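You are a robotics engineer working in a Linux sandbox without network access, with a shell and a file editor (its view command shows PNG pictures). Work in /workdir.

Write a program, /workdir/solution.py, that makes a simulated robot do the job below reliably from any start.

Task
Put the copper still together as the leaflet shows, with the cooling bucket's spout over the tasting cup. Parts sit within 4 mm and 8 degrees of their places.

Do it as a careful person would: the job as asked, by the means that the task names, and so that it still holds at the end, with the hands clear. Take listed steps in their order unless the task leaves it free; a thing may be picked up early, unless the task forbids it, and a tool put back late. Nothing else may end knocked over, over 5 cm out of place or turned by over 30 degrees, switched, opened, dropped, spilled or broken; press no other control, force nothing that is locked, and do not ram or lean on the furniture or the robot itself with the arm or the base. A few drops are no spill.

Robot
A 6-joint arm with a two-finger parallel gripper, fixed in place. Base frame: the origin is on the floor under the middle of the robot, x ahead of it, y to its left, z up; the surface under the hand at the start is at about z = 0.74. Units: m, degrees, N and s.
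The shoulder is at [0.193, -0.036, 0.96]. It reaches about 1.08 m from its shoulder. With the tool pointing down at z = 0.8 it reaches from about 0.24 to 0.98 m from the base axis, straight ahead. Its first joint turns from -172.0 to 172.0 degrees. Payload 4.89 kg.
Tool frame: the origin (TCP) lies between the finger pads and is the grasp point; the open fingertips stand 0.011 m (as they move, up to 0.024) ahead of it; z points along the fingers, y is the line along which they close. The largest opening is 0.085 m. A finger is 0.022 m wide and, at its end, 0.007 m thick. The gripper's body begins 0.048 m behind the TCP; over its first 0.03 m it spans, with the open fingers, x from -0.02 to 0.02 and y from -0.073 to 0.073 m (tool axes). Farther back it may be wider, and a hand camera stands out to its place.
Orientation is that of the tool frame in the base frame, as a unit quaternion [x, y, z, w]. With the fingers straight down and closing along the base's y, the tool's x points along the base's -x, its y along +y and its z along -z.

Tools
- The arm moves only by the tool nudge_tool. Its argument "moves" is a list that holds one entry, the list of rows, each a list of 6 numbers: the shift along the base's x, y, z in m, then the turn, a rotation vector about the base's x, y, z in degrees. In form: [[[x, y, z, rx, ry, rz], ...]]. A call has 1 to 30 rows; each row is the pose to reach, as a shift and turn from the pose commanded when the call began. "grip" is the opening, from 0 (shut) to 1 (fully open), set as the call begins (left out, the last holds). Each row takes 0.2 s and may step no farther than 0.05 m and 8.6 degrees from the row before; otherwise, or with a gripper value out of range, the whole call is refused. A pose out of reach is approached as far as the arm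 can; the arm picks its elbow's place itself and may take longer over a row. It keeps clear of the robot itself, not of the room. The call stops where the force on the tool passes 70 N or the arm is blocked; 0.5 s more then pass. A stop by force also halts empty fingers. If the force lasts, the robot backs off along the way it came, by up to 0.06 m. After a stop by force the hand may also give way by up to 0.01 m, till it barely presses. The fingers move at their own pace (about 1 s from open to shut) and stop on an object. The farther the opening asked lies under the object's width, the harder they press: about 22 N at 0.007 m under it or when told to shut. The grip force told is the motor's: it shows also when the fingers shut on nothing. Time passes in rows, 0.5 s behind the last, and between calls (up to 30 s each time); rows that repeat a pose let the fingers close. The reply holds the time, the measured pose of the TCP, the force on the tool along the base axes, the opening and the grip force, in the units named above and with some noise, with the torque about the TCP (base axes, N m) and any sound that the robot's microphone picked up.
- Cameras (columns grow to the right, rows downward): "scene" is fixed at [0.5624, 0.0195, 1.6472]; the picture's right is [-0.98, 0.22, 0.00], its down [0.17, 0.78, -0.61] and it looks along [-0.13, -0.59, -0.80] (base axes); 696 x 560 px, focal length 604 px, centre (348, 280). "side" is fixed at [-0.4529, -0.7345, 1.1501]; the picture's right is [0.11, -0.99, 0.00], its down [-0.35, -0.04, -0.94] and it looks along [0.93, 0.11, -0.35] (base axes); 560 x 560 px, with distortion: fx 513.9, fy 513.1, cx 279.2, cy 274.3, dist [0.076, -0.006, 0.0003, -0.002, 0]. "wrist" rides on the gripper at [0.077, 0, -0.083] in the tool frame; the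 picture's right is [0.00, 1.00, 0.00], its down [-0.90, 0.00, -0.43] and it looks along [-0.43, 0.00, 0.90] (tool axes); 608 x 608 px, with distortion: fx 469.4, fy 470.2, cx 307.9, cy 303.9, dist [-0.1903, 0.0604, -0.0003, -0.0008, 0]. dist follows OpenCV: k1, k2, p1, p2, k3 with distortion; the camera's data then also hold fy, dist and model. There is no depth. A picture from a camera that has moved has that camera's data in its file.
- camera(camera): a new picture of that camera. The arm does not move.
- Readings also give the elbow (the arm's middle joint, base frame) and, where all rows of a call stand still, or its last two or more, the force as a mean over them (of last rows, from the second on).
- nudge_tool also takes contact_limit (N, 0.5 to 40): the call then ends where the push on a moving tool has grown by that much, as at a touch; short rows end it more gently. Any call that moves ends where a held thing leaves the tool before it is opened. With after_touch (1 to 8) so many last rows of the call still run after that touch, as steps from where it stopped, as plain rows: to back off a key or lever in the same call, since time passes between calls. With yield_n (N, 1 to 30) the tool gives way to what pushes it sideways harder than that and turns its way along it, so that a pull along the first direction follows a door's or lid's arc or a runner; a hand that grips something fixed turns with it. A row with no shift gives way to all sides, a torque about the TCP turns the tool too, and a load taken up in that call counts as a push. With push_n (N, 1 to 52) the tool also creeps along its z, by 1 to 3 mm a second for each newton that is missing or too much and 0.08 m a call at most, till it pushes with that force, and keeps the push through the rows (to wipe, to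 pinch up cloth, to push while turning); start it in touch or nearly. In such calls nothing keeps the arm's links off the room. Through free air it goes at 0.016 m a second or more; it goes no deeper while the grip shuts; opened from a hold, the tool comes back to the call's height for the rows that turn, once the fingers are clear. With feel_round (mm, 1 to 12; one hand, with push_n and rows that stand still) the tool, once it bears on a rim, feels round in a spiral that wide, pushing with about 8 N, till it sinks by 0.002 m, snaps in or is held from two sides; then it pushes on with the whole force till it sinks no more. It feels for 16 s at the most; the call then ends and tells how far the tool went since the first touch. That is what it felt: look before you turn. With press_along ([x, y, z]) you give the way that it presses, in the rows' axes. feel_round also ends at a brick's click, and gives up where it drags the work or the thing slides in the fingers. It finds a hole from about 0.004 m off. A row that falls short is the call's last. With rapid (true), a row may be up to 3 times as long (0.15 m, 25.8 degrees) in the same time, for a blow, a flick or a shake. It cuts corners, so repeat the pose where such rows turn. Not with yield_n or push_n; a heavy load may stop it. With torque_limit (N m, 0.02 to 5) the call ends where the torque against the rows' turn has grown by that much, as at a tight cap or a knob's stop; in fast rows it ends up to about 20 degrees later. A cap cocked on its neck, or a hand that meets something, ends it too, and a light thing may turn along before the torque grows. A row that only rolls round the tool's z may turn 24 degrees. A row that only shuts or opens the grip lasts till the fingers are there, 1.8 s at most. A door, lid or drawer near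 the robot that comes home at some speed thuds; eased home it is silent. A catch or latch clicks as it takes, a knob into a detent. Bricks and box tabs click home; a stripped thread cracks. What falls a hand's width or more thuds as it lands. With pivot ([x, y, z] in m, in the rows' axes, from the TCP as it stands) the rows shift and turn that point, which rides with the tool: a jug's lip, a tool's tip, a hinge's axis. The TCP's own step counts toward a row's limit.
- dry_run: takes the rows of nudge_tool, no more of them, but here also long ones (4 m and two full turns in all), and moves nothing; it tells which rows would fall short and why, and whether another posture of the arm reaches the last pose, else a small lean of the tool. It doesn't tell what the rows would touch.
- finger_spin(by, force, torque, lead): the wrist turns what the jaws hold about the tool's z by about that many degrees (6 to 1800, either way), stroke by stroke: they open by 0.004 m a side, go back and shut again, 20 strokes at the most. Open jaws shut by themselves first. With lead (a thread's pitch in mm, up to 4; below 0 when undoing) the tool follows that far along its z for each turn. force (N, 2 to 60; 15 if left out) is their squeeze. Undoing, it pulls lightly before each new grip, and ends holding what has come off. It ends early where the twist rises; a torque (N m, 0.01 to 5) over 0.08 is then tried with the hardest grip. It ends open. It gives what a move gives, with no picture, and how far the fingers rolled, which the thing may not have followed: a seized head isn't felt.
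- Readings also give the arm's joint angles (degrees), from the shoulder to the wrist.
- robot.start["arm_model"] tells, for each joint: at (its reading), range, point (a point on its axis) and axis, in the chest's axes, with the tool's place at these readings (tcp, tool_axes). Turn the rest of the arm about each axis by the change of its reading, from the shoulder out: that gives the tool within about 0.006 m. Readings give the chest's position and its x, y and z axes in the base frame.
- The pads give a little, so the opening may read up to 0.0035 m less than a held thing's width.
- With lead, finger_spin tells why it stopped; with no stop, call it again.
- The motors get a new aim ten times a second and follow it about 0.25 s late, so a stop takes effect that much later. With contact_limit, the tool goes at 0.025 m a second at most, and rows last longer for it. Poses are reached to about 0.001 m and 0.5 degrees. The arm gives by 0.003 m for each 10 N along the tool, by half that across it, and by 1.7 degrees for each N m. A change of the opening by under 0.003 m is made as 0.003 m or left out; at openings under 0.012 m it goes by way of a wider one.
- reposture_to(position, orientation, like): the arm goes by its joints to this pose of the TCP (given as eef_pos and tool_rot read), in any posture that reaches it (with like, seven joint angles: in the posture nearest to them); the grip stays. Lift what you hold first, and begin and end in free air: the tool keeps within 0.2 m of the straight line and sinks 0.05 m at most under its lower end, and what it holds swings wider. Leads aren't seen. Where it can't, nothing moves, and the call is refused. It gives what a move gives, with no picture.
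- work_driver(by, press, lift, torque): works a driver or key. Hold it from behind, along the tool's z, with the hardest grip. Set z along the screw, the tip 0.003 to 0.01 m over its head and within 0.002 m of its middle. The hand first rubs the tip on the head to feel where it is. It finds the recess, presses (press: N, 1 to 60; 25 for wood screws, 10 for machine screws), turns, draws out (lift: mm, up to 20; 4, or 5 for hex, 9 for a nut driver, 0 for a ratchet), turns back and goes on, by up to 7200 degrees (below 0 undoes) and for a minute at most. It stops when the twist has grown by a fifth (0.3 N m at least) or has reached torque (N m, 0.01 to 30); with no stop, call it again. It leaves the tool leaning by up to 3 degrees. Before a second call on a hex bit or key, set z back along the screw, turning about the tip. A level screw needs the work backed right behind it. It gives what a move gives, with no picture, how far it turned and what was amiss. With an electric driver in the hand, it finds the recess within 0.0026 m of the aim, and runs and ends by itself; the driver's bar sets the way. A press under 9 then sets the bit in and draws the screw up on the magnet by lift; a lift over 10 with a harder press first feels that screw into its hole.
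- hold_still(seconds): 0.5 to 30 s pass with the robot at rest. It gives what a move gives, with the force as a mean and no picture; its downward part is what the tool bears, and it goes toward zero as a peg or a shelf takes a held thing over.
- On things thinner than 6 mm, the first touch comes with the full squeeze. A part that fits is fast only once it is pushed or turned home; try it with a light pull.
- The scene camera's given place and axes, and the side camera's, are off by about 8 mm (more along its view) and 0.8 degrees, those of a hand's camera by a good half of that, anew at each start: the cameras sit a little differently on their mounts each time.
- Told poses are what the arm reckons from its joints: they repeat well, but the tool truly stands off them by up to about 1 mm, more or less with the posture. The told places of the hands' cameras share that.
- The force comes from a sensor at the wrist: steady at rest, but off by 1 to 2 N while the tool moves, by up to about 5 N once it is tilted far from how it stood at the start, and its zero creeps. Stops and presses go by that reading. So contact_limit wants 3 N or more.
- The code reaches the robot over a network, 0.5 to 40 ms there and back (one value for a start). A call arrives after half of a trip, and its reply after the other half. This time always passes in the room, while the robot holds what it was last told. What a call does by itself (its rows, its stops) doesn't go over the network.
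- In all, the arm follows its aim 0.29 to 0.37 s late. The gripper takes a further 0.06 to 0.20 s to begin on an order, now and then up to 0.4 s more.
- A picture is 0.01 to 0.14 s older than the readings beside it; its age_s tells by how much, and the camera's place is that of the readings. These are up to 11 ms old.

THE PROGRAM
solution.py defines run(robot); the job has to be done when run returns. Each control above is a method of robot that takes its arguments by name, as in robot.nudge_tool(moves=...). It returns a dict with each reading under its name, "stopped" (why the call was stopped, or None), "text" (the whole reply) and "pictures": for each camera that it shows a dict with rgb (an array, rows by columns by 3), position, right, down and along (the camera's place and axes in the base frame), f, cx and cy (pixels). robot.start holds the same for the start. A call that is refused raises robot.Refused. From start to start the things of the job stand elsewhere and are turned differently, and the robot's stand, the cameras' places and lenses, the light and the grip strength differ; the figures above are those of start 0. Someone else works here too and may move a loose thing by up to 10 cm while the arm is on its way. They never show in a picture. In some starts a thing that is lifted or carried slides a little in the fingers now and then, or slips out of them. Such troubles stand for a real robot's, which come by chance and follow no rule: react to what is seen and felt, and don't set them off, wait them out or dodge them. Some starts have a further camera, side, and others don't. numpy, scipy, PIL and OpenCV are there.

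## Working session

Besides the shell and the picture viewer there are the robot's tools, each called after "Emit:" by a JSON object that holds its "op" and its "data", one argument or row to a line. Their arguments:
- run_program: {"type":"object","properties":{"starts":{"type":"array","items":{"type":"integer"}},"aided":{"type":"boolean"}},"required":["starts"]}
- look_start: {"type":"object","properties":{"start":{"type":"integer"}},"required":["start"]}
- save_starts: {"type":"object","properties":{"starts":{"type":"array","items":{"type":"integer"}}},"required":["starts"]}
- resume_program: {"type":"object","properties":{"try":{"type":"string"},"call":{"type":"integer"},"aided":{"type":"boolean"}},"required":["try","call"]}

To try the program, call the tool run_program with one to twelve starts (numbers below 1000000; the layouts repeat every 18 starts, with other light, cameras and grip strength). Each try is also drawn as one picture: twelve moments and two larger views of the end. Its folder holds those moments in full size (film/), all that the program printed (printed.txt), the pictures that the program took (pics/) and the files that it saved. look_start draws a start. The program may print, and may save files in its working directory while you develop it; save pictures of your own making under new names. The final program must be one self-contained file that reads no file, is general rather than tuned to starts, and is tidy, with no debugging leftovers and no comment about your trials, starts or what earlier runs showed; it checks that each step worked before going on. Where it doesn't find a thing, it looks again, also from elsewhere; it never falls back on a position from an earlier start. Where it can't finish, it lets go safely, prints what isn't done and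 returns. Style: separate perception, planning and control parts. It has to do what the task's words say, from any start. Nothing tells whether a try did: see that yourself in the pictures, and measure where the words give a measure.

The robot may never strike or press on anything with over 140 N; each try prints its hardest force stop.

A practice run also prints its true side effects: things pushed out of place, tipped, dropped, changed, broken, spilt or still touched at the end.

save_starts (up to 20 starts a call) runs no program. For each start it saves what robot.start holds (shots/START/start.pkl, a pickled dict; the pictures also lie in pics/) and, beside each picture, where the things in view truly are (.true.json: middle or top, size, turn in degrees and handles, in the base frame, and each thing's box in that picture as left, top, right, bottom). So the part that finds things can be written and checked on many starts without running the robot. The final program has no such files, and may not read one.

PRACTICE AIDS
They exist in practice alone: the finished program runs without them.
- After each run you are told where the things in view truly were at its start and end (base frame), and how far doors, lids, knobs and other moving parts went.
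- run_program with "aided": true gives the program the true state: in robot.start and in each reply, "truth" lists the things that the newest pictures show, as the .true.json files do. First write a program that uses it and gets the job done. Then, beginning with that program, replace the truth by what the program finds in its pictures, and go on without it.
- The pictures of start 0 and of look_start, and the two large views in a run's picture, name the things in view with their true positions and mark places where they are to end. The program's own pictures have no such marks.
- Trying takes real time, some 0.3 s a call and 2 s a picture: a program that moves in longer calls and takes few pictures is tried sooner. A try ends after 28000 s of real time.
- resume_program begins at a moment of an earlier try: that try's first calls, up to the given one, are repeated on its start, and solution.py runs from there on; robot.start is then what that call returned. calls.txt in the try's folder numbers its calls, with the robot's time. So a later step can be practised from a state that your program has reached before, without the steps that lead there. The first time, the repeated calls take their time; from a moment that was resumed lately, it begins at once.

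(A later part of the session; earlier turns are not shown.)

View /workdir/runs/002_start1/pics/000_scene.png

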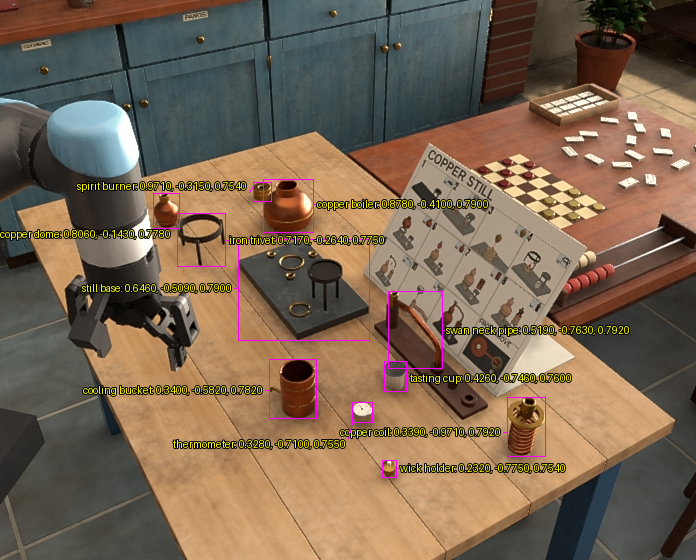

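```bash
cd /workdir; mkdir -p dev; cat > dev/sheet.py <<'E'
import pickle,numpy as np,cv2,json
S=[pickle.load(open(f'shots/{i}/start.pkl','rb')) for i in range(18)]
for k in range(3):
    ims=[]
    for i in range(6*k,6*k+6):
        im=S[i]['pictures']['scene']['rgb'][:,:,::-1].copy()
        im=cv2.resize(im,(696,560)) if im.shape[:2]!=(560,696) else im
        cv2.putText(im,str(i),(5,25),0,1,(0,255,0),2);ims.append(im)
    cv2.imwrite(f'dev/sheet{k}.png',np.vstack([np.hstack(ims[:3]),np.hstack(ims[3:])]))
for i,s in enumerate(S):
    print(i,s['eef_pos'],s['tool_rot'],s['joint angles'],s['chest position'],[(c,p['rgb'].shape[:2],p['f'],p.get('dist')) for c,p in s['pictures'].items()])
    print('   ',s['pictures']['scene']['position'],s['arm_model']['point'][:2])
for i in range(18):
    T={}
    for c in ['scene','wrist','side']:
        for t in json.load(open(f'shots/{i}/pics/000_{c}.true.json'))['things']: T[t['name']]=t
    print(i)
    for n,t in T.items(): print('   ',n,t['centre'],t['size'],t['yaw'],t['tilt'],t['foot_top_z'], {k:v for k,v in t.items() if k not in('name','centre','size','yaw','tilt','foot_top_z','box')} or '')
E
python dev/sheet.py
```

```text
0 [0.0755, -0.4662, 1.0348] [0.0, 1.0, -0.001, 0.0] [-104.8, -4.1, 0.0, 110.0, 106.0, 89.9, -104.9] [-0.0001, 0.0001, 0.9599] [('scene', (560, 696), 604.3, None), ('wrist', (608, 608), 469.4, array([-0.1903,  0.0604, -0.0003, -0.0008,  0.    ])), ('side', (560, 560), 513.9, array([ 0.076 , -0.006 ,  0.0003, -0.002 ,  0.    ]))]
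    [0.5624 0.0195 1.6472] [[0.06, 0.0, 0.0], [0.1934, -0.0353, 0.0]]
1 [0.0452, -0.5055, 1.1058] [-0.001, 1.0, 0.0, -0.001] [-107.0, -0.3, 0.0, 95.8, 95.5, 90.1, -107.0] [-0.0002, 0.0001, 0.96] [('scene', (560, 696), 769.3, None), ('wrist', (608, 608), 469.4, array([-0.1903,  0.0604, -0.0003, -0.0008,  0.    ])), ('side', (560, 560), 755.7, array([ 0.076 , -0.006 ,  0.0003, -0.002 ,  0.    ]))]
    [-0.5286 -0.892   1.7222] [[0.06, 0.0, 0.0], [0.192, -0.0404, 0.0]]
2 [0.5594, -0.0374, 1.0404] [0.0, 1.0, 0.0, 0.0] [-19.8, 0.6, 0.0, 104.6, 105.2, 90.0, -19.8] [0.0001, 0.0001, 0.9598] [('scene', (560, 696), 548.9, None), ('wrist', (608, 608), 469.4, array([-0.1903,  0.0604, -0.0003, -0.0008,  0.    ])), ('side', (560, 560), 730.3, array([ 0.076 , -0.006 ,  0.0003, -0.002 ,  0.    ]))]
    [-1.300e-03 -5.342e-01  1.654e+00] [[0.06, 0.0, 0.0], [0.1068, 0.1298, 0.0]]
3 [0.3846, -0.3988, 1.0357] [-0.001, 1.0, 0.0, 0.0] [-66.0, 2.6, 0.0, 103.2, 105.8, 90.0, -66.1] [0.0, 0.0, 0.96] [('scene', (560, 696), 769.3, None), ('wrist', (608, 608), 469.4, array([-0.1903,  0.0604, -0.0003, -0.0008,  0.    ])), ('side', (560, 560), 755.7, array([ 0.076 , -0.006 ,  0.0003, -0.002 ,  0.    ]))]
    [0.5702 0.3604 1.988 ] [[0.06, 0.0, 0.0], [0.186, 0.0562, 0.0]]
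4 [0.3016, -0.3449, 1.0236] [0.0, 1.0, 0.0, 0.0] [-73.5, -10.3, 0.0, 117.0, 106.7, 90.0, -73.5] [0.0001, 0.0, 0.9601] [('scene', (560, 696), 702.8, None), ('wrist', (608, 608), 469.4, array([-0.1903,  0.0604, -0.0003, -0.0008,  0.    ])), ('side', (560, 560), 555.8, array([ 0.076 , -0.006 ,  0.0003, -0.002 ,  0.    ]))]
    [ 0.2    -0.8898  1.9995] [[0.06, 0.0, 0.0], [0.1923, 0.0392, 0.0]]
5 [0.5917, 0.2427, 1.042] [0.0, 1.0, 0.001, 0.0] [11.3, 11.9, 0.0, 91.7, 103.6, 89.9, 11.3] [0.0002, -0.0001, 0.9602] [('scene', (560, 696), 690.6, None), ('wrist', (608, 608), 469.4, array([-0.1903,  0.0604, -0.0003, -0.0008,  0.    ])), ('side', (560, 560), 752.1, array([ 0.076 , -0.006 ,  0.0003, -0.002 ,  0.    ]))]
    [ 0.1965 -0.5011  1.6902] [[0.06, 0.0, 0.0], [0.033, 0.1353, 0.0]]
6 [0.4486, -0.4418, 1.0209] [-0.001, 1.0, -0.001, 0.0] [-61.8, 13.1, 0.0, 93.3, 106.5, 90.0, -61.9] [0.0001, -0.0, 0.9599] [('scene', (560, 696), 576.1, None), ('wrist', (608, 608), 469.4, array([-0.1903,  0.0604, -0.0003, -0.0008,  0.    ])), ('side', (560, 560), 409.2, array([ 0.076 , -0.006 ,  0.0003, -0.002 ,  0.    ]))]
    [0.7208 0.3121 1.5034] [[0.06, 0.0, 0.0], [0.1817, 0.0651, 0.0]]
7 [0.5448, -0.1327, 1.1063] [-0.001, 1.0, 0.0, 0.001] [-30.8, -0.8, 0.0, 96.2, 95.4, 90.0, -30.9] [-0.0001, -0.0, 0.9601] [('scene', (560, 696), 612.7, None), ('wrist', (608, 608), 469.4, array([-0.1903,  0.0604, -0.0003, -0.0008,  0.    ])), ('side', (560, 560), 432.6, array([ 0.076 , -0.006 ,  0.0003, -0.002 ,  0.    ]))]
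    [-0.1509 -0.6547  1.7086] [[0.06, 0.0, 0.0], [0.1307, 0.1185, 0.0]]
8 [0.4853, -0.1699, 1.0551] [0.0, 1.0, 0.0, -0.001] [-38.8, -6.0, 0.0, 108.6, 102.5, 90.0, -38.8] [-0.0002, -0.0001, 0.9601] [('scene', (560, 696), 769.3, None), ('wrist', (608, 608), 469.4, array([-0.1903,  0.0604, -0.0003, -0.0008,  0.    ])), ('side', (560, 560), 755.7, array([ 0.076 , -0.006 ,  0.0003, -0.002 ,  0.    ]))]
    [0.1639 0.8746 1.6837] [[0.06, 0.0, 0.0], [0.1465, 0.1075, 0.0]]
9 [0.5445, 0.1333, 1.0868] [0.001, 1.0, 0.001, -0.001] [-0.1, -0.5, 0.0, 98.7, 98.2, 89.9, -0.1] [-0.0, 0.0002, 0.9599] [('scene', (560, 696), 600.9, None), ('wrist', (608, 608), 469.4, array([-0.1903,  0.0604, -0.0003, -0.0008,  0.    ])), ('side', (560, 560), 486.4, array([ 0.076 , -0.006 ,  0.0003, -0.002 ,  0.    ]))]
    [0.1895 0.7798 1.5313] [[0.06, 0.0, 0.0], [0.0603, 0.138, 0.0]]
10 [0.2237, -0.5277, 1.0891] [0.0, 1.0, 0.001, -0.001] [-86.8, 6.5, 0.0, 91.0, 97.3, 90.1, -86.7] [-0.0001, -0.0, 0.96] [('scene', (560, 696), 670.3, None), ('wrist', (608, 608), 469.4, array([-0.1903,  0.0604, -0.0003, -0.0008,  0.    ])), ('side', (560, 560), 742.7, array([ 0.076 , -0.006 ,  0.0003, -0.002 ,  0.    ]))]
    [0.5223 0.4755 1.6198] [[0.06, 0.0, 0.0], [0.1978, 0.0078, 0.0]]
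11 [0.525, 0.1956, 1.0659] [0.0, 1.0, 0.0, 0.0] [7.4, 0.3, 0.0, 101.1, 101.4, 90.0, 7.4] [-0.0001, -0.0, 0.9599] [('scene', (560, 696), 503.1, None), ('wrist', (608, 608), 469.4, array([-0.1903,  0.0604, -0.0003, -0.0008,  0.    ])), ('side', (560, 560), 755.7, array([ 0.076 , -0.006 ,  0.0003, -0.002 ,  0.    ]))]
    [ 0.3938 -0.6784  1.6747] [[0.06, 0.0, 0.0], [0.0422, 0.1368, 0.0]]
12 [0.4572, -0.3855, 1.087] [0.0, 1.0, 0.0, 0.0] [-58.2, 6.6, 0.0, 91.2, 97.8, 90.0, -58.2] [0.0001, 0.0, 0.9601] [('scene', (560, 696), 622.4, None), ('wrist', (608, 608), 469.4, array([-0.1903,  0.0604, -0.0003, -0.0008,  0.    ])), ('side', (560, 560), 499.4, array([ 0.076 , -0.006 ,  0.0003, -0.002 ,  0.    ]))]
    [0.8317 0.4458 1.5436] [[0.06, 0.0, 0.0], [0.1773, 0.0727, 0.0]]
13 [0.6036, -0.1149, 1.0455] [-0.001, 1.0, 0.0, 0.001] [-25.9, 7.9, 0.0, 95.9, 103.8, 90.0, -26.0] [0.0001, 0.0, 0.96] [('scene', (560, 696), 769.3, None), ('wrist', (608, 608), 469.4, array([-0.1903,  0.0604, -0.0003, -0.0008,  0.    ])), ('side', (560, 560), 640.3, array([ 0.076 , -0.006 ,  0.0003, -0.002 ,  0.    ]))]
    [-0.4852 -0.4373  1.6719] [[0.06, 0.0, 0.0], [0.1203, 0.1241, 0.0]]
14 [0.6434, -0.0612, 1.0545] [0.0, 1.0, 0.0, 0.0] [-19.2, 11.8, 0.0, 89.9, 101.7, 90.0, -19.2] [-0.0001, -0.0, 0.9599] [('scene', (560, 696), 574.5, None), ('wrist', (608, 608), 469.4, array([-0.1903,  0.0604, -0.0003, -0.0008,  0.    ])), ('side', (560, 560), 541.0, array([ 0.076 , -0.006 ,  0.0003, -0.002 ,  0.    ]))]
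    [-0.0327 -0.3823  1.683 ] [[0.06, 0.0, 0.0], [0.1054, 0.1303, 0.0]]
15 [0.44, -0.1423, 1.1029] [0.0, 1.0, 0.0, 0.0] [-39.8, -14.8, 0.0, 108.6, 93.9, 90.0, -39.8] [0.0003, 0.0001, 0.96] [('scene', (560, 696), 659.5, None), ('wrist', (608, 608), 469.4, array([-0.1903,  0.0604, -0.0003, -0.0008,  0.    ])), ('side', (560, 560), 700.4, array([ 0.076 , -0.006 ,  0.0003, -0.002 ,  0.    ]))]
    [-0.3084 -0.6754  1.4799] [[0.06, 0.0, 0.0], [0.1484, 0.106, 0.0]]
16 [0.4046, -0.4072, 1.0234] [-0.001, 1.0, 0.0, 0.0] [-64.3, 5.7, 0.0, 101.7, 107.5, 90.0, -64.4] [-0.0, 0.0001, 0.9601] [('scene', (560, 696), 719.9, None), ('wrist', (608, 608), 469.4, array([-0.1903,  0.0604, -0.0003, -0.0008,  0.    ])), ('side', (560, 560), 755.7, array([ 0.076 , -0.006 ,  0.0003, -0.002 ,  0.    ]))]
    [-0.3408 -0.369   1.5195] [[0.06, 0.0, 0.0], [0.1844, 0.0598, 0.0]]
17 [0.0515, -0.5298, 1.0234] [0.0, 1.0, 0.0, 0.0] [-105.6, 5.3, 0.0, 102.3, 107.6, 90.0, -105.5] [0.0001, 0.0001, 0.96] [('scene', (560, 696), 583.5, None), ('wrist', (608, 608), 469.4, array([-0.1903,  0.0604, -0.0003, -0.0008,  0.    ])), ('side', (560, 560), 713.6, array([ 0.076 , -0.006 ,  0.0003, -0.002 ,  0.    ]))]
    [-0.5734 -0.8627  1.4628] [[0.06, 0.0, 0.0], [0.1929, -0.0371, 0.0]]
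0
    still base [0.382, -0.534, 0.79] [0.27, 0.16, 0.1] -53.0 0 [0.74, 0.84] 
    spirit burner [0.745, -0.315, 0.754] [0.043, 0.043, 0.028] 110.0 0 [0.74, 0.768] 
    wick holder [0.244, -0.783, 0.754] [0.022, 0.022, 0.029] 125.0 0 [0.74, 0.769] 
    tasting cup [0.022, -0.649, 0.76] [0.038, 0.038, 0.04] 105.0 0 [0.74, 0.78] 
    iron trivet [0.456, -0.266, 0.775] [0.095, 0.102, 0.07] -110.0 0 [0.74, 0.81] 
    copper boiler [0.695, -0.591, 0.79] [0.116, 0.116, 0.1] -160.0 0 [0.74, 0.84] 
    copper dome [0.788, -0.479, 0.778] [0.058, 0.058, 0.076] 105.0 0 [0.74, 0.816] 
    cooling bucket [0.288, -0.685, 0.782] [0.058, 0.09, 0.085] -81.0 0 [0.74, 0.825] 
    copper coil [0.145, -0.83, 0.792] [0.058, 0.058, 0.105] -53.0 0 [0.74, 0.845] 
    swan neck pipe [0.324, -0.785, 0.792] [0.162, 0.018, 0.081] -133.0 0 [0.752, 0.833] 
    thermometer [0.41, -0.763, 0.755] [0.032, 0.032, 0.03] 153.0 0 [0.74, 0.77] 
1
    still base [0.646, -0.509, 0.79] [0.27, 0.16, 0.1] -135.0 0 [0.74, 0.84] 
    spirit burner [0.971, -0.315, 0.754] [0.043, 0.043, 0.028] 34.0 0 [0.74, 0.768] 
    wick holder [0.232, -0.775, 0.754] [0.022, 0.022, 0.029] -23.0 0 [0.74, 0.769] 
    tasting cup [0.426, -0.746, 0.76] [0.038, 0.038, 0.04] 37.0 0 [0.74, 0.78] 
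    iron trivet [0.717, -0.264, 0.775] [0.095, 0.102, 0.07] 107.0 0 [0.74, 0.81] 
    copper boiler [0.878, -0.41, 0.79] [0.116, 0.116, 0.1] -112.0 0 [0.74, 0.84] 
    copper dome [0.806, -0.143, 0.778] [0.058, 0.058, 0.076] 177.0 0 [0.74, 0.816] 
    cooling bucket [0.34, -0.582, 0.782] [0.058, 0.09, 0.085] 163.0 0 [0.74, 0.825] 
    copper coil [0.339, -0.971, 0.792] [0.058, 0.058, 0.105] 144.0 0 [0.74, 0.845] 
    swan neck pipe [0.519, -0.763, 0.792] [0.162, 0.018, 0.081] -135.0 0 [0.752, 0.833] 
    thermometer [0.328, -0.71, 0.755] [0.032, 0.032, 0.03] -154.0 0 [0.74, 0.77] 
2
    still base [0.708, -0.307, 0.79] [0.27, 0.16, 0.1] -129.0 0 [0.74, 0.84] 
    spirit burner [1.023, -0.256, 0.754] [0.043, 0.043, 0.028] 42.0 0 [0.74, 0.768] 
    wick holder [0.351, -0.714, 0.754] [0.022, 0.022, 0.029] 131.0 0 [0.74, 0.769] 
    tasting cup [0.509, -0.389, 0.76] [0.038, 0.038, 0.04] 141.0 0 [0.74, 0.78] 
    iron trivet [0.532, -0.1, 0.775] [0.095, 0.102, 0.07] 100.0 0 [0.74, 0.81] 
    copper boiler [0.795, 0.001, 0.79] [0.116, 0.116, 0.1] 169.0 0 [0.74, 0.84] 
    copper dome [0.937, -0.065, 0.778] [0.058, 0.058, 0.076] -115.0 0 [0.74, 0.816] 
    cooling bucket [0.47, -0.307, 0.782] [0.058, 0.09, 0.085] 129.0 0 [0.74, 0.825] 
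    copper coil [0.359, -0.575, 0.792] [0.058, 0.058, 0.105] -85.0 0 [0.74, 0.845] 
    swan neck pipe [0.523, -0.611, 0.792] [0.162, 0.018, 0.081] -137.0 0 [0.752, 0.833] 
    thermometer [0.429, -0.482, 0.755] [0.032, 0.032, 0.03] 113.0 0 [0.74, 0.77] 
3
    still base [0.609, -0.377, 0.79] [0.27, 0.16, 0.1] -64.0 0 [0.74, 0.84] 
    spirit burner [0.8, -0.013, 0.754] [0.043, 0.043, 0.028] 80.0 0 [0.74, 0.768] 
    wick holder [0.467, -0.455, 0.754] [0.022, 0.022, 0.029] 153.0 0 [0.74, 0.769] 
    tasting cup [0.235, -0.683, 0.76] [0.038, 0.038, 0.04] 27.0 0 [0.74, 0.78] 
    iron trivet [0.713, -0.165, 0.775] [0.095, 0.102, 0.07] 31.0 0 [0.74, 0.81] 
    copper boiler [0.869, -0.486, 0.79] [0.116, 0.116, 0.1] 114.0 0 [0.74, 0.84] 
    copper dome [0.992, -0.372, 0.778] [0.058, 0.058, 0.076] -71.0 0 [0.74, 0.816] 
    cooling bucket [0.341, -0.253, 0.782] [0.058, 0.09, 0.085] -111.0 0 [0.74, 0.825] 
    copper coil [0.431, -0.53, 0.792] [0.058, 0.058, 0.105] 34.0 0 [0.74, 0.845] 
    swan neck pipe [0.515, -0.609, 0.792] [0.162, 0.018, 0.081] -134.0 0 [0.752, 0.833] 
    thermometer [0.403, -0.609, 0.755] [0.032, 0.032, 0.03] -31.0 0 [0.74, 0.77] 
    pipe stand [0.484, -0.642, 0.769] [0.275, 0.056, 0.059] -134.0 0 [0.74, 0.799] 
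4
    still base [0.607, -0.113, 0.79] [0.27, 0.16, 0.1] 8.0 0 [0.74, 0.84] 
    spirit burner [0.546, 0.053, 0.754] [0.043, 0.043, 0.028] -55.0 0 [0.74, 0.768] 
    wick holder [0.624, -0.598, 0.754] [0.022, 0.022, 0.029] -65.0 0 [0.74, 0.769] 
    tasting cup [0.644, -0.541, 0.76] [0.038, 0.038, 0.04] 117.0 0 [0.74, 0.78] 
    iron trivet [0.835, -0.125, 0.775] [0.095, 0.102, 0.07] -81.0 0 [0.74, 0.81] 
    copper boiler [0.894, 0.034, 0.79] [0.116, 0.116, 0.1] -123.0 0 [0.74, 0.84] 
    copper dome [0.9, 0.209, 0.778] [0.058, 0.058, 0.076] 50.0 0 [0.74, 0.816] 
    cooling bucket [0.684, -0.407, 0.782] [0.058, 0.09, 0.085] 165.0 0 [0.74, 0.825] 
    copper coil [0.525, -0.318, 0.792] [0.058, 0.058, 0.105] -12.0 0 [0.74, 0.845] 
    swan neck pipe [0.784, -0.415, 0.792] [0.162, 0.018, 0.081] -89.0 0 [0.752, 0.833] 
    thermometer [0.694, -0.32, 0.755] [0.032, 0.032, 0.03] 70.0 0 [0.74, 0.77] 
5
    still base [0.607, -0.003, 0.79] [0.27, 0.16, 0.1] -168.0 0 [0.74, 0.84] 
    spirit burner [0.701, 0.174, 0.754] [0.043, 0.043, 0.028] -99.0 0 [0.74, 0.768] 
    wick holder [0.828, -0.091, 0.754] [0.022, 0.022, 0.029] -13.0 0 [0.74, 0.769] 
    tasting cup [0.649, -0.159, 0.76] [0.038, 0.038, 0.04] 100.0 0 [0.74, 0.78] 
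    iron trivet [0.6, 0.277, 0.775] [0.095, 0.102, 0.07] -85.0 0 [0.74, 0.81] 
    copper boiler [0.8, 0.288, 0.79] [0.116, 0.116, 0.1] -107.0 0 [0.74, 0.84] 
    copper dome [0.636, 0.5, 0.778] [0.058, 0.058, 0.076] 16.0 0 [0.74, 0.816] 
    cooling bucket [0.546, -0.197, 0.782] [0.058, 0.09, 0.085] -146.0 0 [0.74, 0.825] 
    copper coil [0.557, -0.345, 0.792] [0.058, 0.058, 0.105] -171.0 0 [0.74, 0.845] 
    swan neck pipe [0.785, -0.23, 0.792] [0.162, 0.018, 0.081] -82.0 0 [0.752, 0.833] 
    thermometer [0.684, -0.477, 0.755] [0.032, 0.032, 0.03] -22.0 0 [0.74, 0.77] 
6
    still base [0.6, -0.386, 0.79] [0.27, 0.16, 0.1] -37.0 0 [0.74, 0.84] 
    spirit burner [0.696, -0.229, 0.754] [0.043, 0.043, 0.028] 48.0 0 [0.74, 0.768] 
    wick holder [0.406, -0.917, 0.754] [0.022, 0.022, 0.029] 127.0 0 [0.74, 0.769] 
    tasting cup [0.354, -0.444, 0.76] [0.038, 0.038, 0.04] 34.0 0 [0.74, 0.78] 
    iron trivet [0.813, -0.324, 0.775] [0.095, 0.102, 0.07] -163.0 0 [0.74, 0.81] 
    copper boiler [0.952, -0.515, 0.79] [0.116, 0.116, 0.1] 144.0 0 [0.74, 0.84] 
    copper dome [0.872, -0.111, 0.778] [0.058, 0.058, 0.076] 27.0 0 [0.74, 0.816] 
    cooling bucket [0.503, -0.534, 0.782] [0.058, 0.09, 0.085] 95.0 0 [0.74, 0.825] 
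    copper coil [0.342, -0.71, 0.792] [0.058, 0.058, 0.105] -111.0 0 [0.74, 0.845] 
    swan neck pipe [0.565, -0.643, 0.792] [0.162, 0.018, 0.081] -141.0 0 [0.752, 0.833] 
    thermometer [0.265, -0.742, 0.755] [0.032, 0.032, 0.03] 148.0 0 [0.74, 0.77] 
    pipe stand [0.529, -0.672, 0.769] [0.275, 0.056, 0.059] -141.0 0 [0.74, 0.799] 
7
    still base [0.463, -0.281, 0.79] [0.27, 0.16, 0.1] -167.0 0 [0.74, 0.84] 
    spirit burner [0.866, -0.196, 0.754] [0.043, 0.043, 0.028] 133.0 0 [0.74, 0.768] 
    wick holder [0.294, -0.816, 0.754] [0.022, 0.022, 0.029] -115.0 0 [0.74, 0.769] 
    tasting cup [0.315, -0.601, 0.76] [0.038, 0.038, 0.04] 152.0 0 [0.74, 0.78] 
    iron trivet [0.684, -0.162, 0.775] [0.095, 0.102, 0.07] -134.0 0 [0.74, 0.81] 
    copper boiler [0.77, -0.447, 0.79] [0.116, 0.116, 0.1] -16.0 0 [0.74, 0.84] 
    copper dome [0.647, 0.02, 0.778] [0.058, 0.058, 0.076] 67.0 0 [0.74, 0.816] 
    cooling bucket [0.398, -0.531, 0.782] [0.058, 0.09, 0.085] -100.0 0 [0.74, 0.825] 
    copper coil [0.23, -0.526, 0.792] [0.058, 0.058, 0.105] -115.0 0 [0.74, 0.845] 
    swan neck pipe [0.501, -0.595, 0.792] [0.162, 0.018, 0.081] -140.0 0 [0.752, 0.833] 
    thermometer [0.299, -0.497, 0.755] [0.032, 0.032, 0.03] 135.0 0 [0.74, 0.77] 
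8
    still base [0.786, -0.03, 0.79] [0.27, 0.16, 0.1] -5.0 0 [0.74, 0.84] 
    spirit burner [0.916, 0.399, 0.754] [0.043, 0.043, 0.028] -60.0 0 [0.74, 0.768] 
    wick holder [0.739, -0.27, 0.754] [0.022, 0.022, 0.029] -32.0 0 [0.74, 0.769] 
    tasting cup [0.758, -0.352, 0.76] [0.038, 0.038, 0.04] -71.0 0 [0.74, 0.78] 
    iron trivet [0.69, 0.223, 0.775] [0.095, 0.102, 0.07] -155.0 0 [0.74, 0.81] 
    copper boiler [0.986, 0.223, 0.79] [0.116, 0.116, 0.1] 136.0 0 [0.74, 0.84] 
    copper dome [0.834, 0.372, 0.778] [0.058, 0.058, 0.076] 11.0 0 [0.74, 0.816] 
    cooling bucket [0.879, -0.539, 0.782] [0.058, 0.09, 0.085] -28.0 0 [0.74, 0.825] 
    copper coil [0.835, -0.302, 0.792] [0.058, 0.058, 0.105] -6.0 0 [0.74, 0.845] 
    swan neck pipe [0.931, -0.257, 0.792] [0.162, 0.018, 0.081] -94.0 0 [0.752, 0.833] 
    thermometer [0.771, -0.462, 0.755] [0.032, 0.032, 0.03] 30.0 0 [0.74, 0.77] 
9
    still base [0.602, 0.245, 0.79] [0.27, 0.16, 0.1] -155.0 0 [0.74, 0.84] 
    spirit burner [0.757, 0.602, 0.754] [0.043, 0.043, 0.028] 4.0 0 [0.74, 0.768] 
    wick holder [0.733, -0.191, 0.766] [0.022, 0.022, 0.029] 79.0 0 [0.752, 0.781] 
    tasting cup [0.615, 0.011, 0.76] [0.038, 0.038, 0.04] 80.0 0 [0.74, 0.78] 
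    iron trivet [0.54, 0.478, 0.775] [0.095, 0.102, 0.07] -36.0 0 [0.74, 0.81] 
    copper boiler [0.876, 0.361, 0.79] [0.116, 0.116, 0.1] 73.0 0 [0.74, 0.84] 
    copper dome [0.714, 0.468, 0.778] [0.058, 0.058, 0.076] 143.0 0 [0.74, 0.816] 
    cooling bucket [0.511, 0.001, 0.782] [0.058, 0.09, 0.085] -68.0 0 [0.74, 0.825] 
    copper coil [0.552, -0.213, 0.792] [0.058, 0.058, 0.105] 98.0 0 [0.74, 0.845] 
    swan neck pipe [0.729, -0.056, 0.792] [0.162, 0.018, 0.081] -100.0 0 [0.752, 0.833] 
    thermometer [0.808, 0.127, 0.755] [0.032, 0.032, 0.03] 78.0 0 [0.74, 0.77] 
    pipe stand [0.722, -0.101, 0.769] [0.275, 0.056, 0.059] -100.0 0 [0.74, 0.799] 
10
    still base [0.563, -0.246, 0.79] [0.27, 0.16, 0.1] -50.0 0 [0.74, 0.84] 
    spirit burner [0.736, -0.15, 0.754] [0.043, 0.043, 0.028] 39.0 0 [0.74, 0.768] 
    wick holder [0.396, -0.792, 0.754] [0.022, 0.022, 0.029] 113.0 0 [0.74, 0.769] 
    tasting cup [0.234, -0.693, 0.76] [0.038, 0.038, 0.04] 75.0 0 [0.74, 0.78] 
    iron trivet [0.713, -0.422, 0.775] [0.095, 0.102, 0.07] 43.0 0 [0.74, 0.81] 
    copper boiler [0.963, -0.129, 0.79] [0.116, 0.116, 0.1] -136.0 0 [0.74, 0.84] 
    copper dome [0.826, -0.186, 0.778] [0.058, 0.058, 0.076] 159.0 0 [0.74, 0.816] 
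    cooling bucket [0.46, -0.457, 0.782] [0.058, 0.09, 0.085] -125.0 0 [0.74, 0.825] 
    copper coil [0.243, -0.46, 0.792] [0.058, 0.058, 0.105] 69.0 0 [0.74, 0.845] 
    swan neck pipe [0.485, -0.592, 0.792] [0.162, 0.018, 0.081] -135.0 0 [0.752, 0.833] 
    thermometer [0.401, -0.506, 0.755] [0.032, 0.032, 0.03] -153.0 0 [0.74, 0.77] 
    pipe stand [0.452, -0.624, 0.769] [0.275, 0.056, 0.059] -135.0 0 [0.74, 0.799] 
11
    still base [0.56, -0.128, 0.79] [0.27, 0.16, 0.1] -1.0 0 [0.74, 0.84] 
    spirit burner [0.568, 0.006, 0.754] [0.043, 0.043, 0.028] -9.0 0 [0.74, 0.768] 
    wick holder [0.732, -0.527, 0.754] [0.022, 0.022, 0.029] -57.0 0 [0.74, 0.769] 
    tasting cup [0.758, -0.262, 0.76] [0.038, 0.038, 0.04] 59.0 0 [0.74, 0.78] 
    iron trivet [0.695, 0.067, 0.775] [0.095, 0.102, 0.07] -17.0 0 [0.74, 0.81] 
    copper boiler [0.78, -0.085, 0.79] [0.116, 0.116, 0.1] -100.0 0 [0.74, 0.84] 
    copper dome [0.931, 0.008, 0.778] [0.058, 0.058, 0.076] -67.0 0 [0.74, 0.816] 
    cooling bucket [0.536, -0.579, 0.782] [0.058, 0.09, 0.085] -49.0 0 [0.74, 0.825] 
    copper coil [0.578, -0.305, 0.792] [0.058, 0.058, 0.105] -163.0 0 [0.74, 0.845] 
    swan neck pipe [0.785, -0.427, 0.792] [0.162, 0.018, 0.081] -90.0 0 [0.752, 0.833] 
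    thermometer [0.699, -0.458, 0.755] [0.032, 0.032, 0.03] 81.0 0 [0.74, 0.77] 
12
    still base [0.546, -0.297, 0.79] [0.27, 0.16, 0.1] -38.0 0 [0.74, 0.84] 
    spirit burner [0.928, -0.221, 0.754] [0.043, 0.043, 0.028] -48.0 0 [0.74, 0.768] 
    wick holder [0.702, -0.51, 0.754] [0.022, 0.022, 0.029] -52.0 0 [0.74, 0.769] 
    tasting cup [0.443, -0.394, 0.76] [0.038, 0.038, 0.04] -34.0 0 [0.74, 0.78] 
    iron trivet [0.718, -0.159, 0.775] [0.095, 0.102, 0.07] -129.0 0 [0.74, 0.81] 
    copper boiler [0.882, -0.385, 0.79] [0.116, 0.116, 0.1] -37.0 0 [0.74, 0.84] 
    copper dome [1.055, -0.104, 0.778] [0.058, 0.058, 0.076] 123.0 0 [0.74, 0.816] 
    cooling bucket [0.368, -0.614, 0.782] [0.058, 0.09, 0.085] 142.0 0 [0.74, 0.825] 
    copper coil [0.359, -0.758, 0.792] [0.058, 0.058, 0.105] -143.0 0 [0.74, 0.845] 
    swan neck pipe [0.562, -0.611, 0.792] [0.162, 0.018, 0.081] -137.0 0 [0.752, 0.833] 
    thermometer [0.538, -0.697, 0.755] [0.032, 0.032, 0.03] -37.0 0 [0.74, 0.77] 
    pipe stand [0.529, -0.642, 0.769] [0.275, 0.056, 0.059] -137.0 0 [0.74, 0.799] 
13
    still base [0.512, -0.289, 0.79] [0.27, 0.16, 0.1] 139.0 0 [0.74, 0.84] 
    spirit burner [0.717, -0.1, 0.754] [0.043, 0.043, 0.028] -157.0 0 [0.74, 0.768] 
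    wick holder [0.467, -0.442, 0.754] [0.022, 0.022, 0.029] 63.0 0 [0.74, 0.769] 
    tasting cup [0.404, -0.421, 0.76] [0.038, 0.038, 0.04] -163.0 0 [0.74, 0.78] 
    iron trivet [0.735, -0.251, 0.775] [0.095, 0.102, 0.07] 81.0 0 [0.74, 0.81] 
    copper boiler [0.96, -0.381, 0.79] [0.116, 0.116, 0.1] -61.0 0 [0.74, 0.84] 
    copper dome [0.629, -0.171, 0.778] [0.058, 0.058, 0.076] 132.0 0 [0.74, 0.816] 
    cooling bucket [0.303, -0.31, 0.782] [0.058, 0.09, 0.085] -156.0 0 [0.74, 0.825] 
    copper coil [0.607, -0.507, 0.792] [0.058, 0.058, 0.105] -28.0 0 [0.74, 0.845] 
    swan neck pipe [0.482, -0.594, 0.792] [0.162, 0.018, 0.081] -131.0 0 [0.752, 0.833] 
    thermometer [0.471, -0.714, 0.755] [0.032, 0.032, 0.03] 140.0 0 [0.74, 0.77] 
14
    still base [0.53, -0.357, 0.79] [0.27, 0.16, 0.1] 147.0 0 [0.74, 0.84] 
    spirit burner [0.733, -0.027, 0.754] [0.043, 0.043, 0.028] 130.0 0 [0.74, 0.768] 
    wick holder [0.318, -0.639, 0.754] [0.022, 0.022, 0.029] 58.0 0 [0.74, 0.769] 
    tasting cup [0.427, -0.469, 0.76] [0.038, 0.038, 0.04] -98.0 0 [0.74, 0.78] 
    iron trivet [0.587, -0.152, 0.775] [0.095, 0.102, 0.07] -144.0 0 [0.74, 0.81] 
    copper boiler [0.803, -0.305, 0.79] [0.116, 0.116, 0.1] 151.0 0 [0.74, 0.84] 
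    copper dome [0.978, -0.234, 0.778] [0.058, 0.058, 0.076] 103.0 0 [0.74, 0.816] 
    cooling bucket [0.73, -0.482, 0.782] [0.058, 0.09, 0.085] 117.0 0 [0.74, 0.825] 
    copper coil [0.388, -0.577, 0.792] [0.058, 0.058, 0.105] 29.0 0 [0.74, 0.845] 
    swan neck pipe [0.465, -0.644, 0.792] [0.162, 0.018, 0.081] -131.0 0 [0.752, 0.833] 
    thermometer [0.357, -0.45, 0.755] [0.032, 0.032, 0.03] 19.0 0 [0.74, 0.77] 
15
    still base [0.521, -0.473, 0.79] [0.27, 0.16, 0.1] 137.0 0 [0.74, 0.84] 
    spirit burner [0.634, -0.045, 0.754] [0.043, 0.043, 0.028] -57.0 0 [0.74, 0.768] 
    wick holder [0.567, -0.689, 0.754] [0.022, 0.022, 0.029] -22.0 0 [0.74, 0.769] 
    tasting cup [0.271, -0.766, 0.76] [0.038, 0.038, 0.04] 134.0 0 [0.74, 0.78] 
    iron trivet [0.613, -0.247, 0.775] [0.095, 0.102, 0.07] 6.0 0 [0.74, 0.81] 
    copper boiler [0.72, -0.399, 0.79] [0.116, 0.116, 0.1] 138.0 0 [0.74, 0.84] 
    copper dome [0.857, -0.31, 0.778] [0.058, 0.058, 0.076] 108.0 0 [0.74, 0.816] 
    cooling bucket [0.357, -0.579, 0.782] [0.058, 0.09, 0.085] -12.0 0 [0.74, 0.825] 
    copper coil [0.181, -0.534, 0.792] [0.058, 0.058, 0.105] -89.0 0 [0.74, 0.845] 
    swan neck pipe [0.463, -0.768, 0.792] [0.162, 0.018, 0.081] -139.0 0 [0.752, 0.833] 
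    thermometer [0.354, -0.739, 0.755] [0.032, 0.032, 0.03] 138.0 0 [0.74, 0.77] 
16
    still base [0.549, -0.386, 0.79] [0.27, 0.16, 0.1] -36.0 0 [0.74, 0.84] 
    spirit burner [0.904, -0.076, 0.754] [0.043, 0.043, 0.028] -179.0 0 [0.74, 0.768] 
    wick holder [0.365, -0.851, 0.754] [0.022, 0.022, 0.029] 25.0 0 [0.74, 0.769] 
    tasting cup [0.245, -0.811, 0.76] [0.038, 0.038, 0.04] 120.0 0 [0.74, 0.78] 
    iron trivet [0.725, -0.161, 0.775] [0.095, 0.102, 0.07] 143.0 0 [0.74, 0.81] 
    copper boiler [0.909, -0.297, 0.79] [0.116, 0.116, 0.1] -70.0 0 [0.74, 0.84] 
    copper dome [0.999, -0.153, 0.778] [0.058, 0.058, 0.076] -158.0 0 [0.74, 0.816] 
    cooling bucket [0.449, -0.611, 0.782] [0.058, 0.09, 0.085] 154.0 0 [0.74, 0.825] 
    copper coil [0.338, -0.461, 0.792] [0.058, 0.058, 0.105] 70.0 0 [0.74, 0.845] 
    swan neck pipe [0.505, -0.684, 0.792] [0.162, 0.018, 0.081] -137.0 0 [0.752, 0.833] 
    thermometer [0.614, -0.581, 0.755] [0.032, 0.032, 0.03] -79.0 0 [0.74, 0.77] 
    pipe stand [0.472, -0.715, 0.769] [0.275, 0.056, 0.059] -137.0 0 [0.74, 0.799] 
17
    still base [0.31, -0.399, 0.79] [0.27, 0.16, 0.1] 138.0 0 [0.74, 0.84] 
    spirit burner [0.403, -0.672, 0.754] [0.043, 0.043, 0.028] -121.0 0 [0.74, 0.768] 
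    wick holder [0.383, -0.762, 0.754] [0.022, 0.022, 0.029] -6.0 0 [0.74, 0.769] 
    tasting cup [0.009, -0.67, 0.76] [0.038, 0.038, 0.04] 149.0 0 [0.74, 0.78] 
    iron trivet [0.538, -0.385, 0.775] [0.095, 0.102, 0.07] 130.0 0 [0.74, 0.81] 
    copper boiler [0.631, -0.548, 0.79] [0.116, 0.116, 0.1] -31.0 0 [0.74, 0.84] 
    copper dome [0.782, -0.518, 0.778] [0.058, 0.058, 0.076] 87.0 0 [0.74, 0.816] 
    cooling bucket [0.145, -0.637, 0.782] [0.058, 0.09, 0.085] -108.0 0 [0.74, 0.825] 
    copper coil [0.272, -0.583, 0.792] [0.058, 0.058, 0.105] 77.0 0 [0.74, 0.845] 
    swan neck pipe [0.289, -0.804, 0.792] [0.162, 0.018, 0.081] -129.0 0 [0.752, 0.833] 
    thermometer [0.063, -0.868, 0.755] [0.032, 0.032, 0.03] -85.0 0 [0.74, 0.77] 
```

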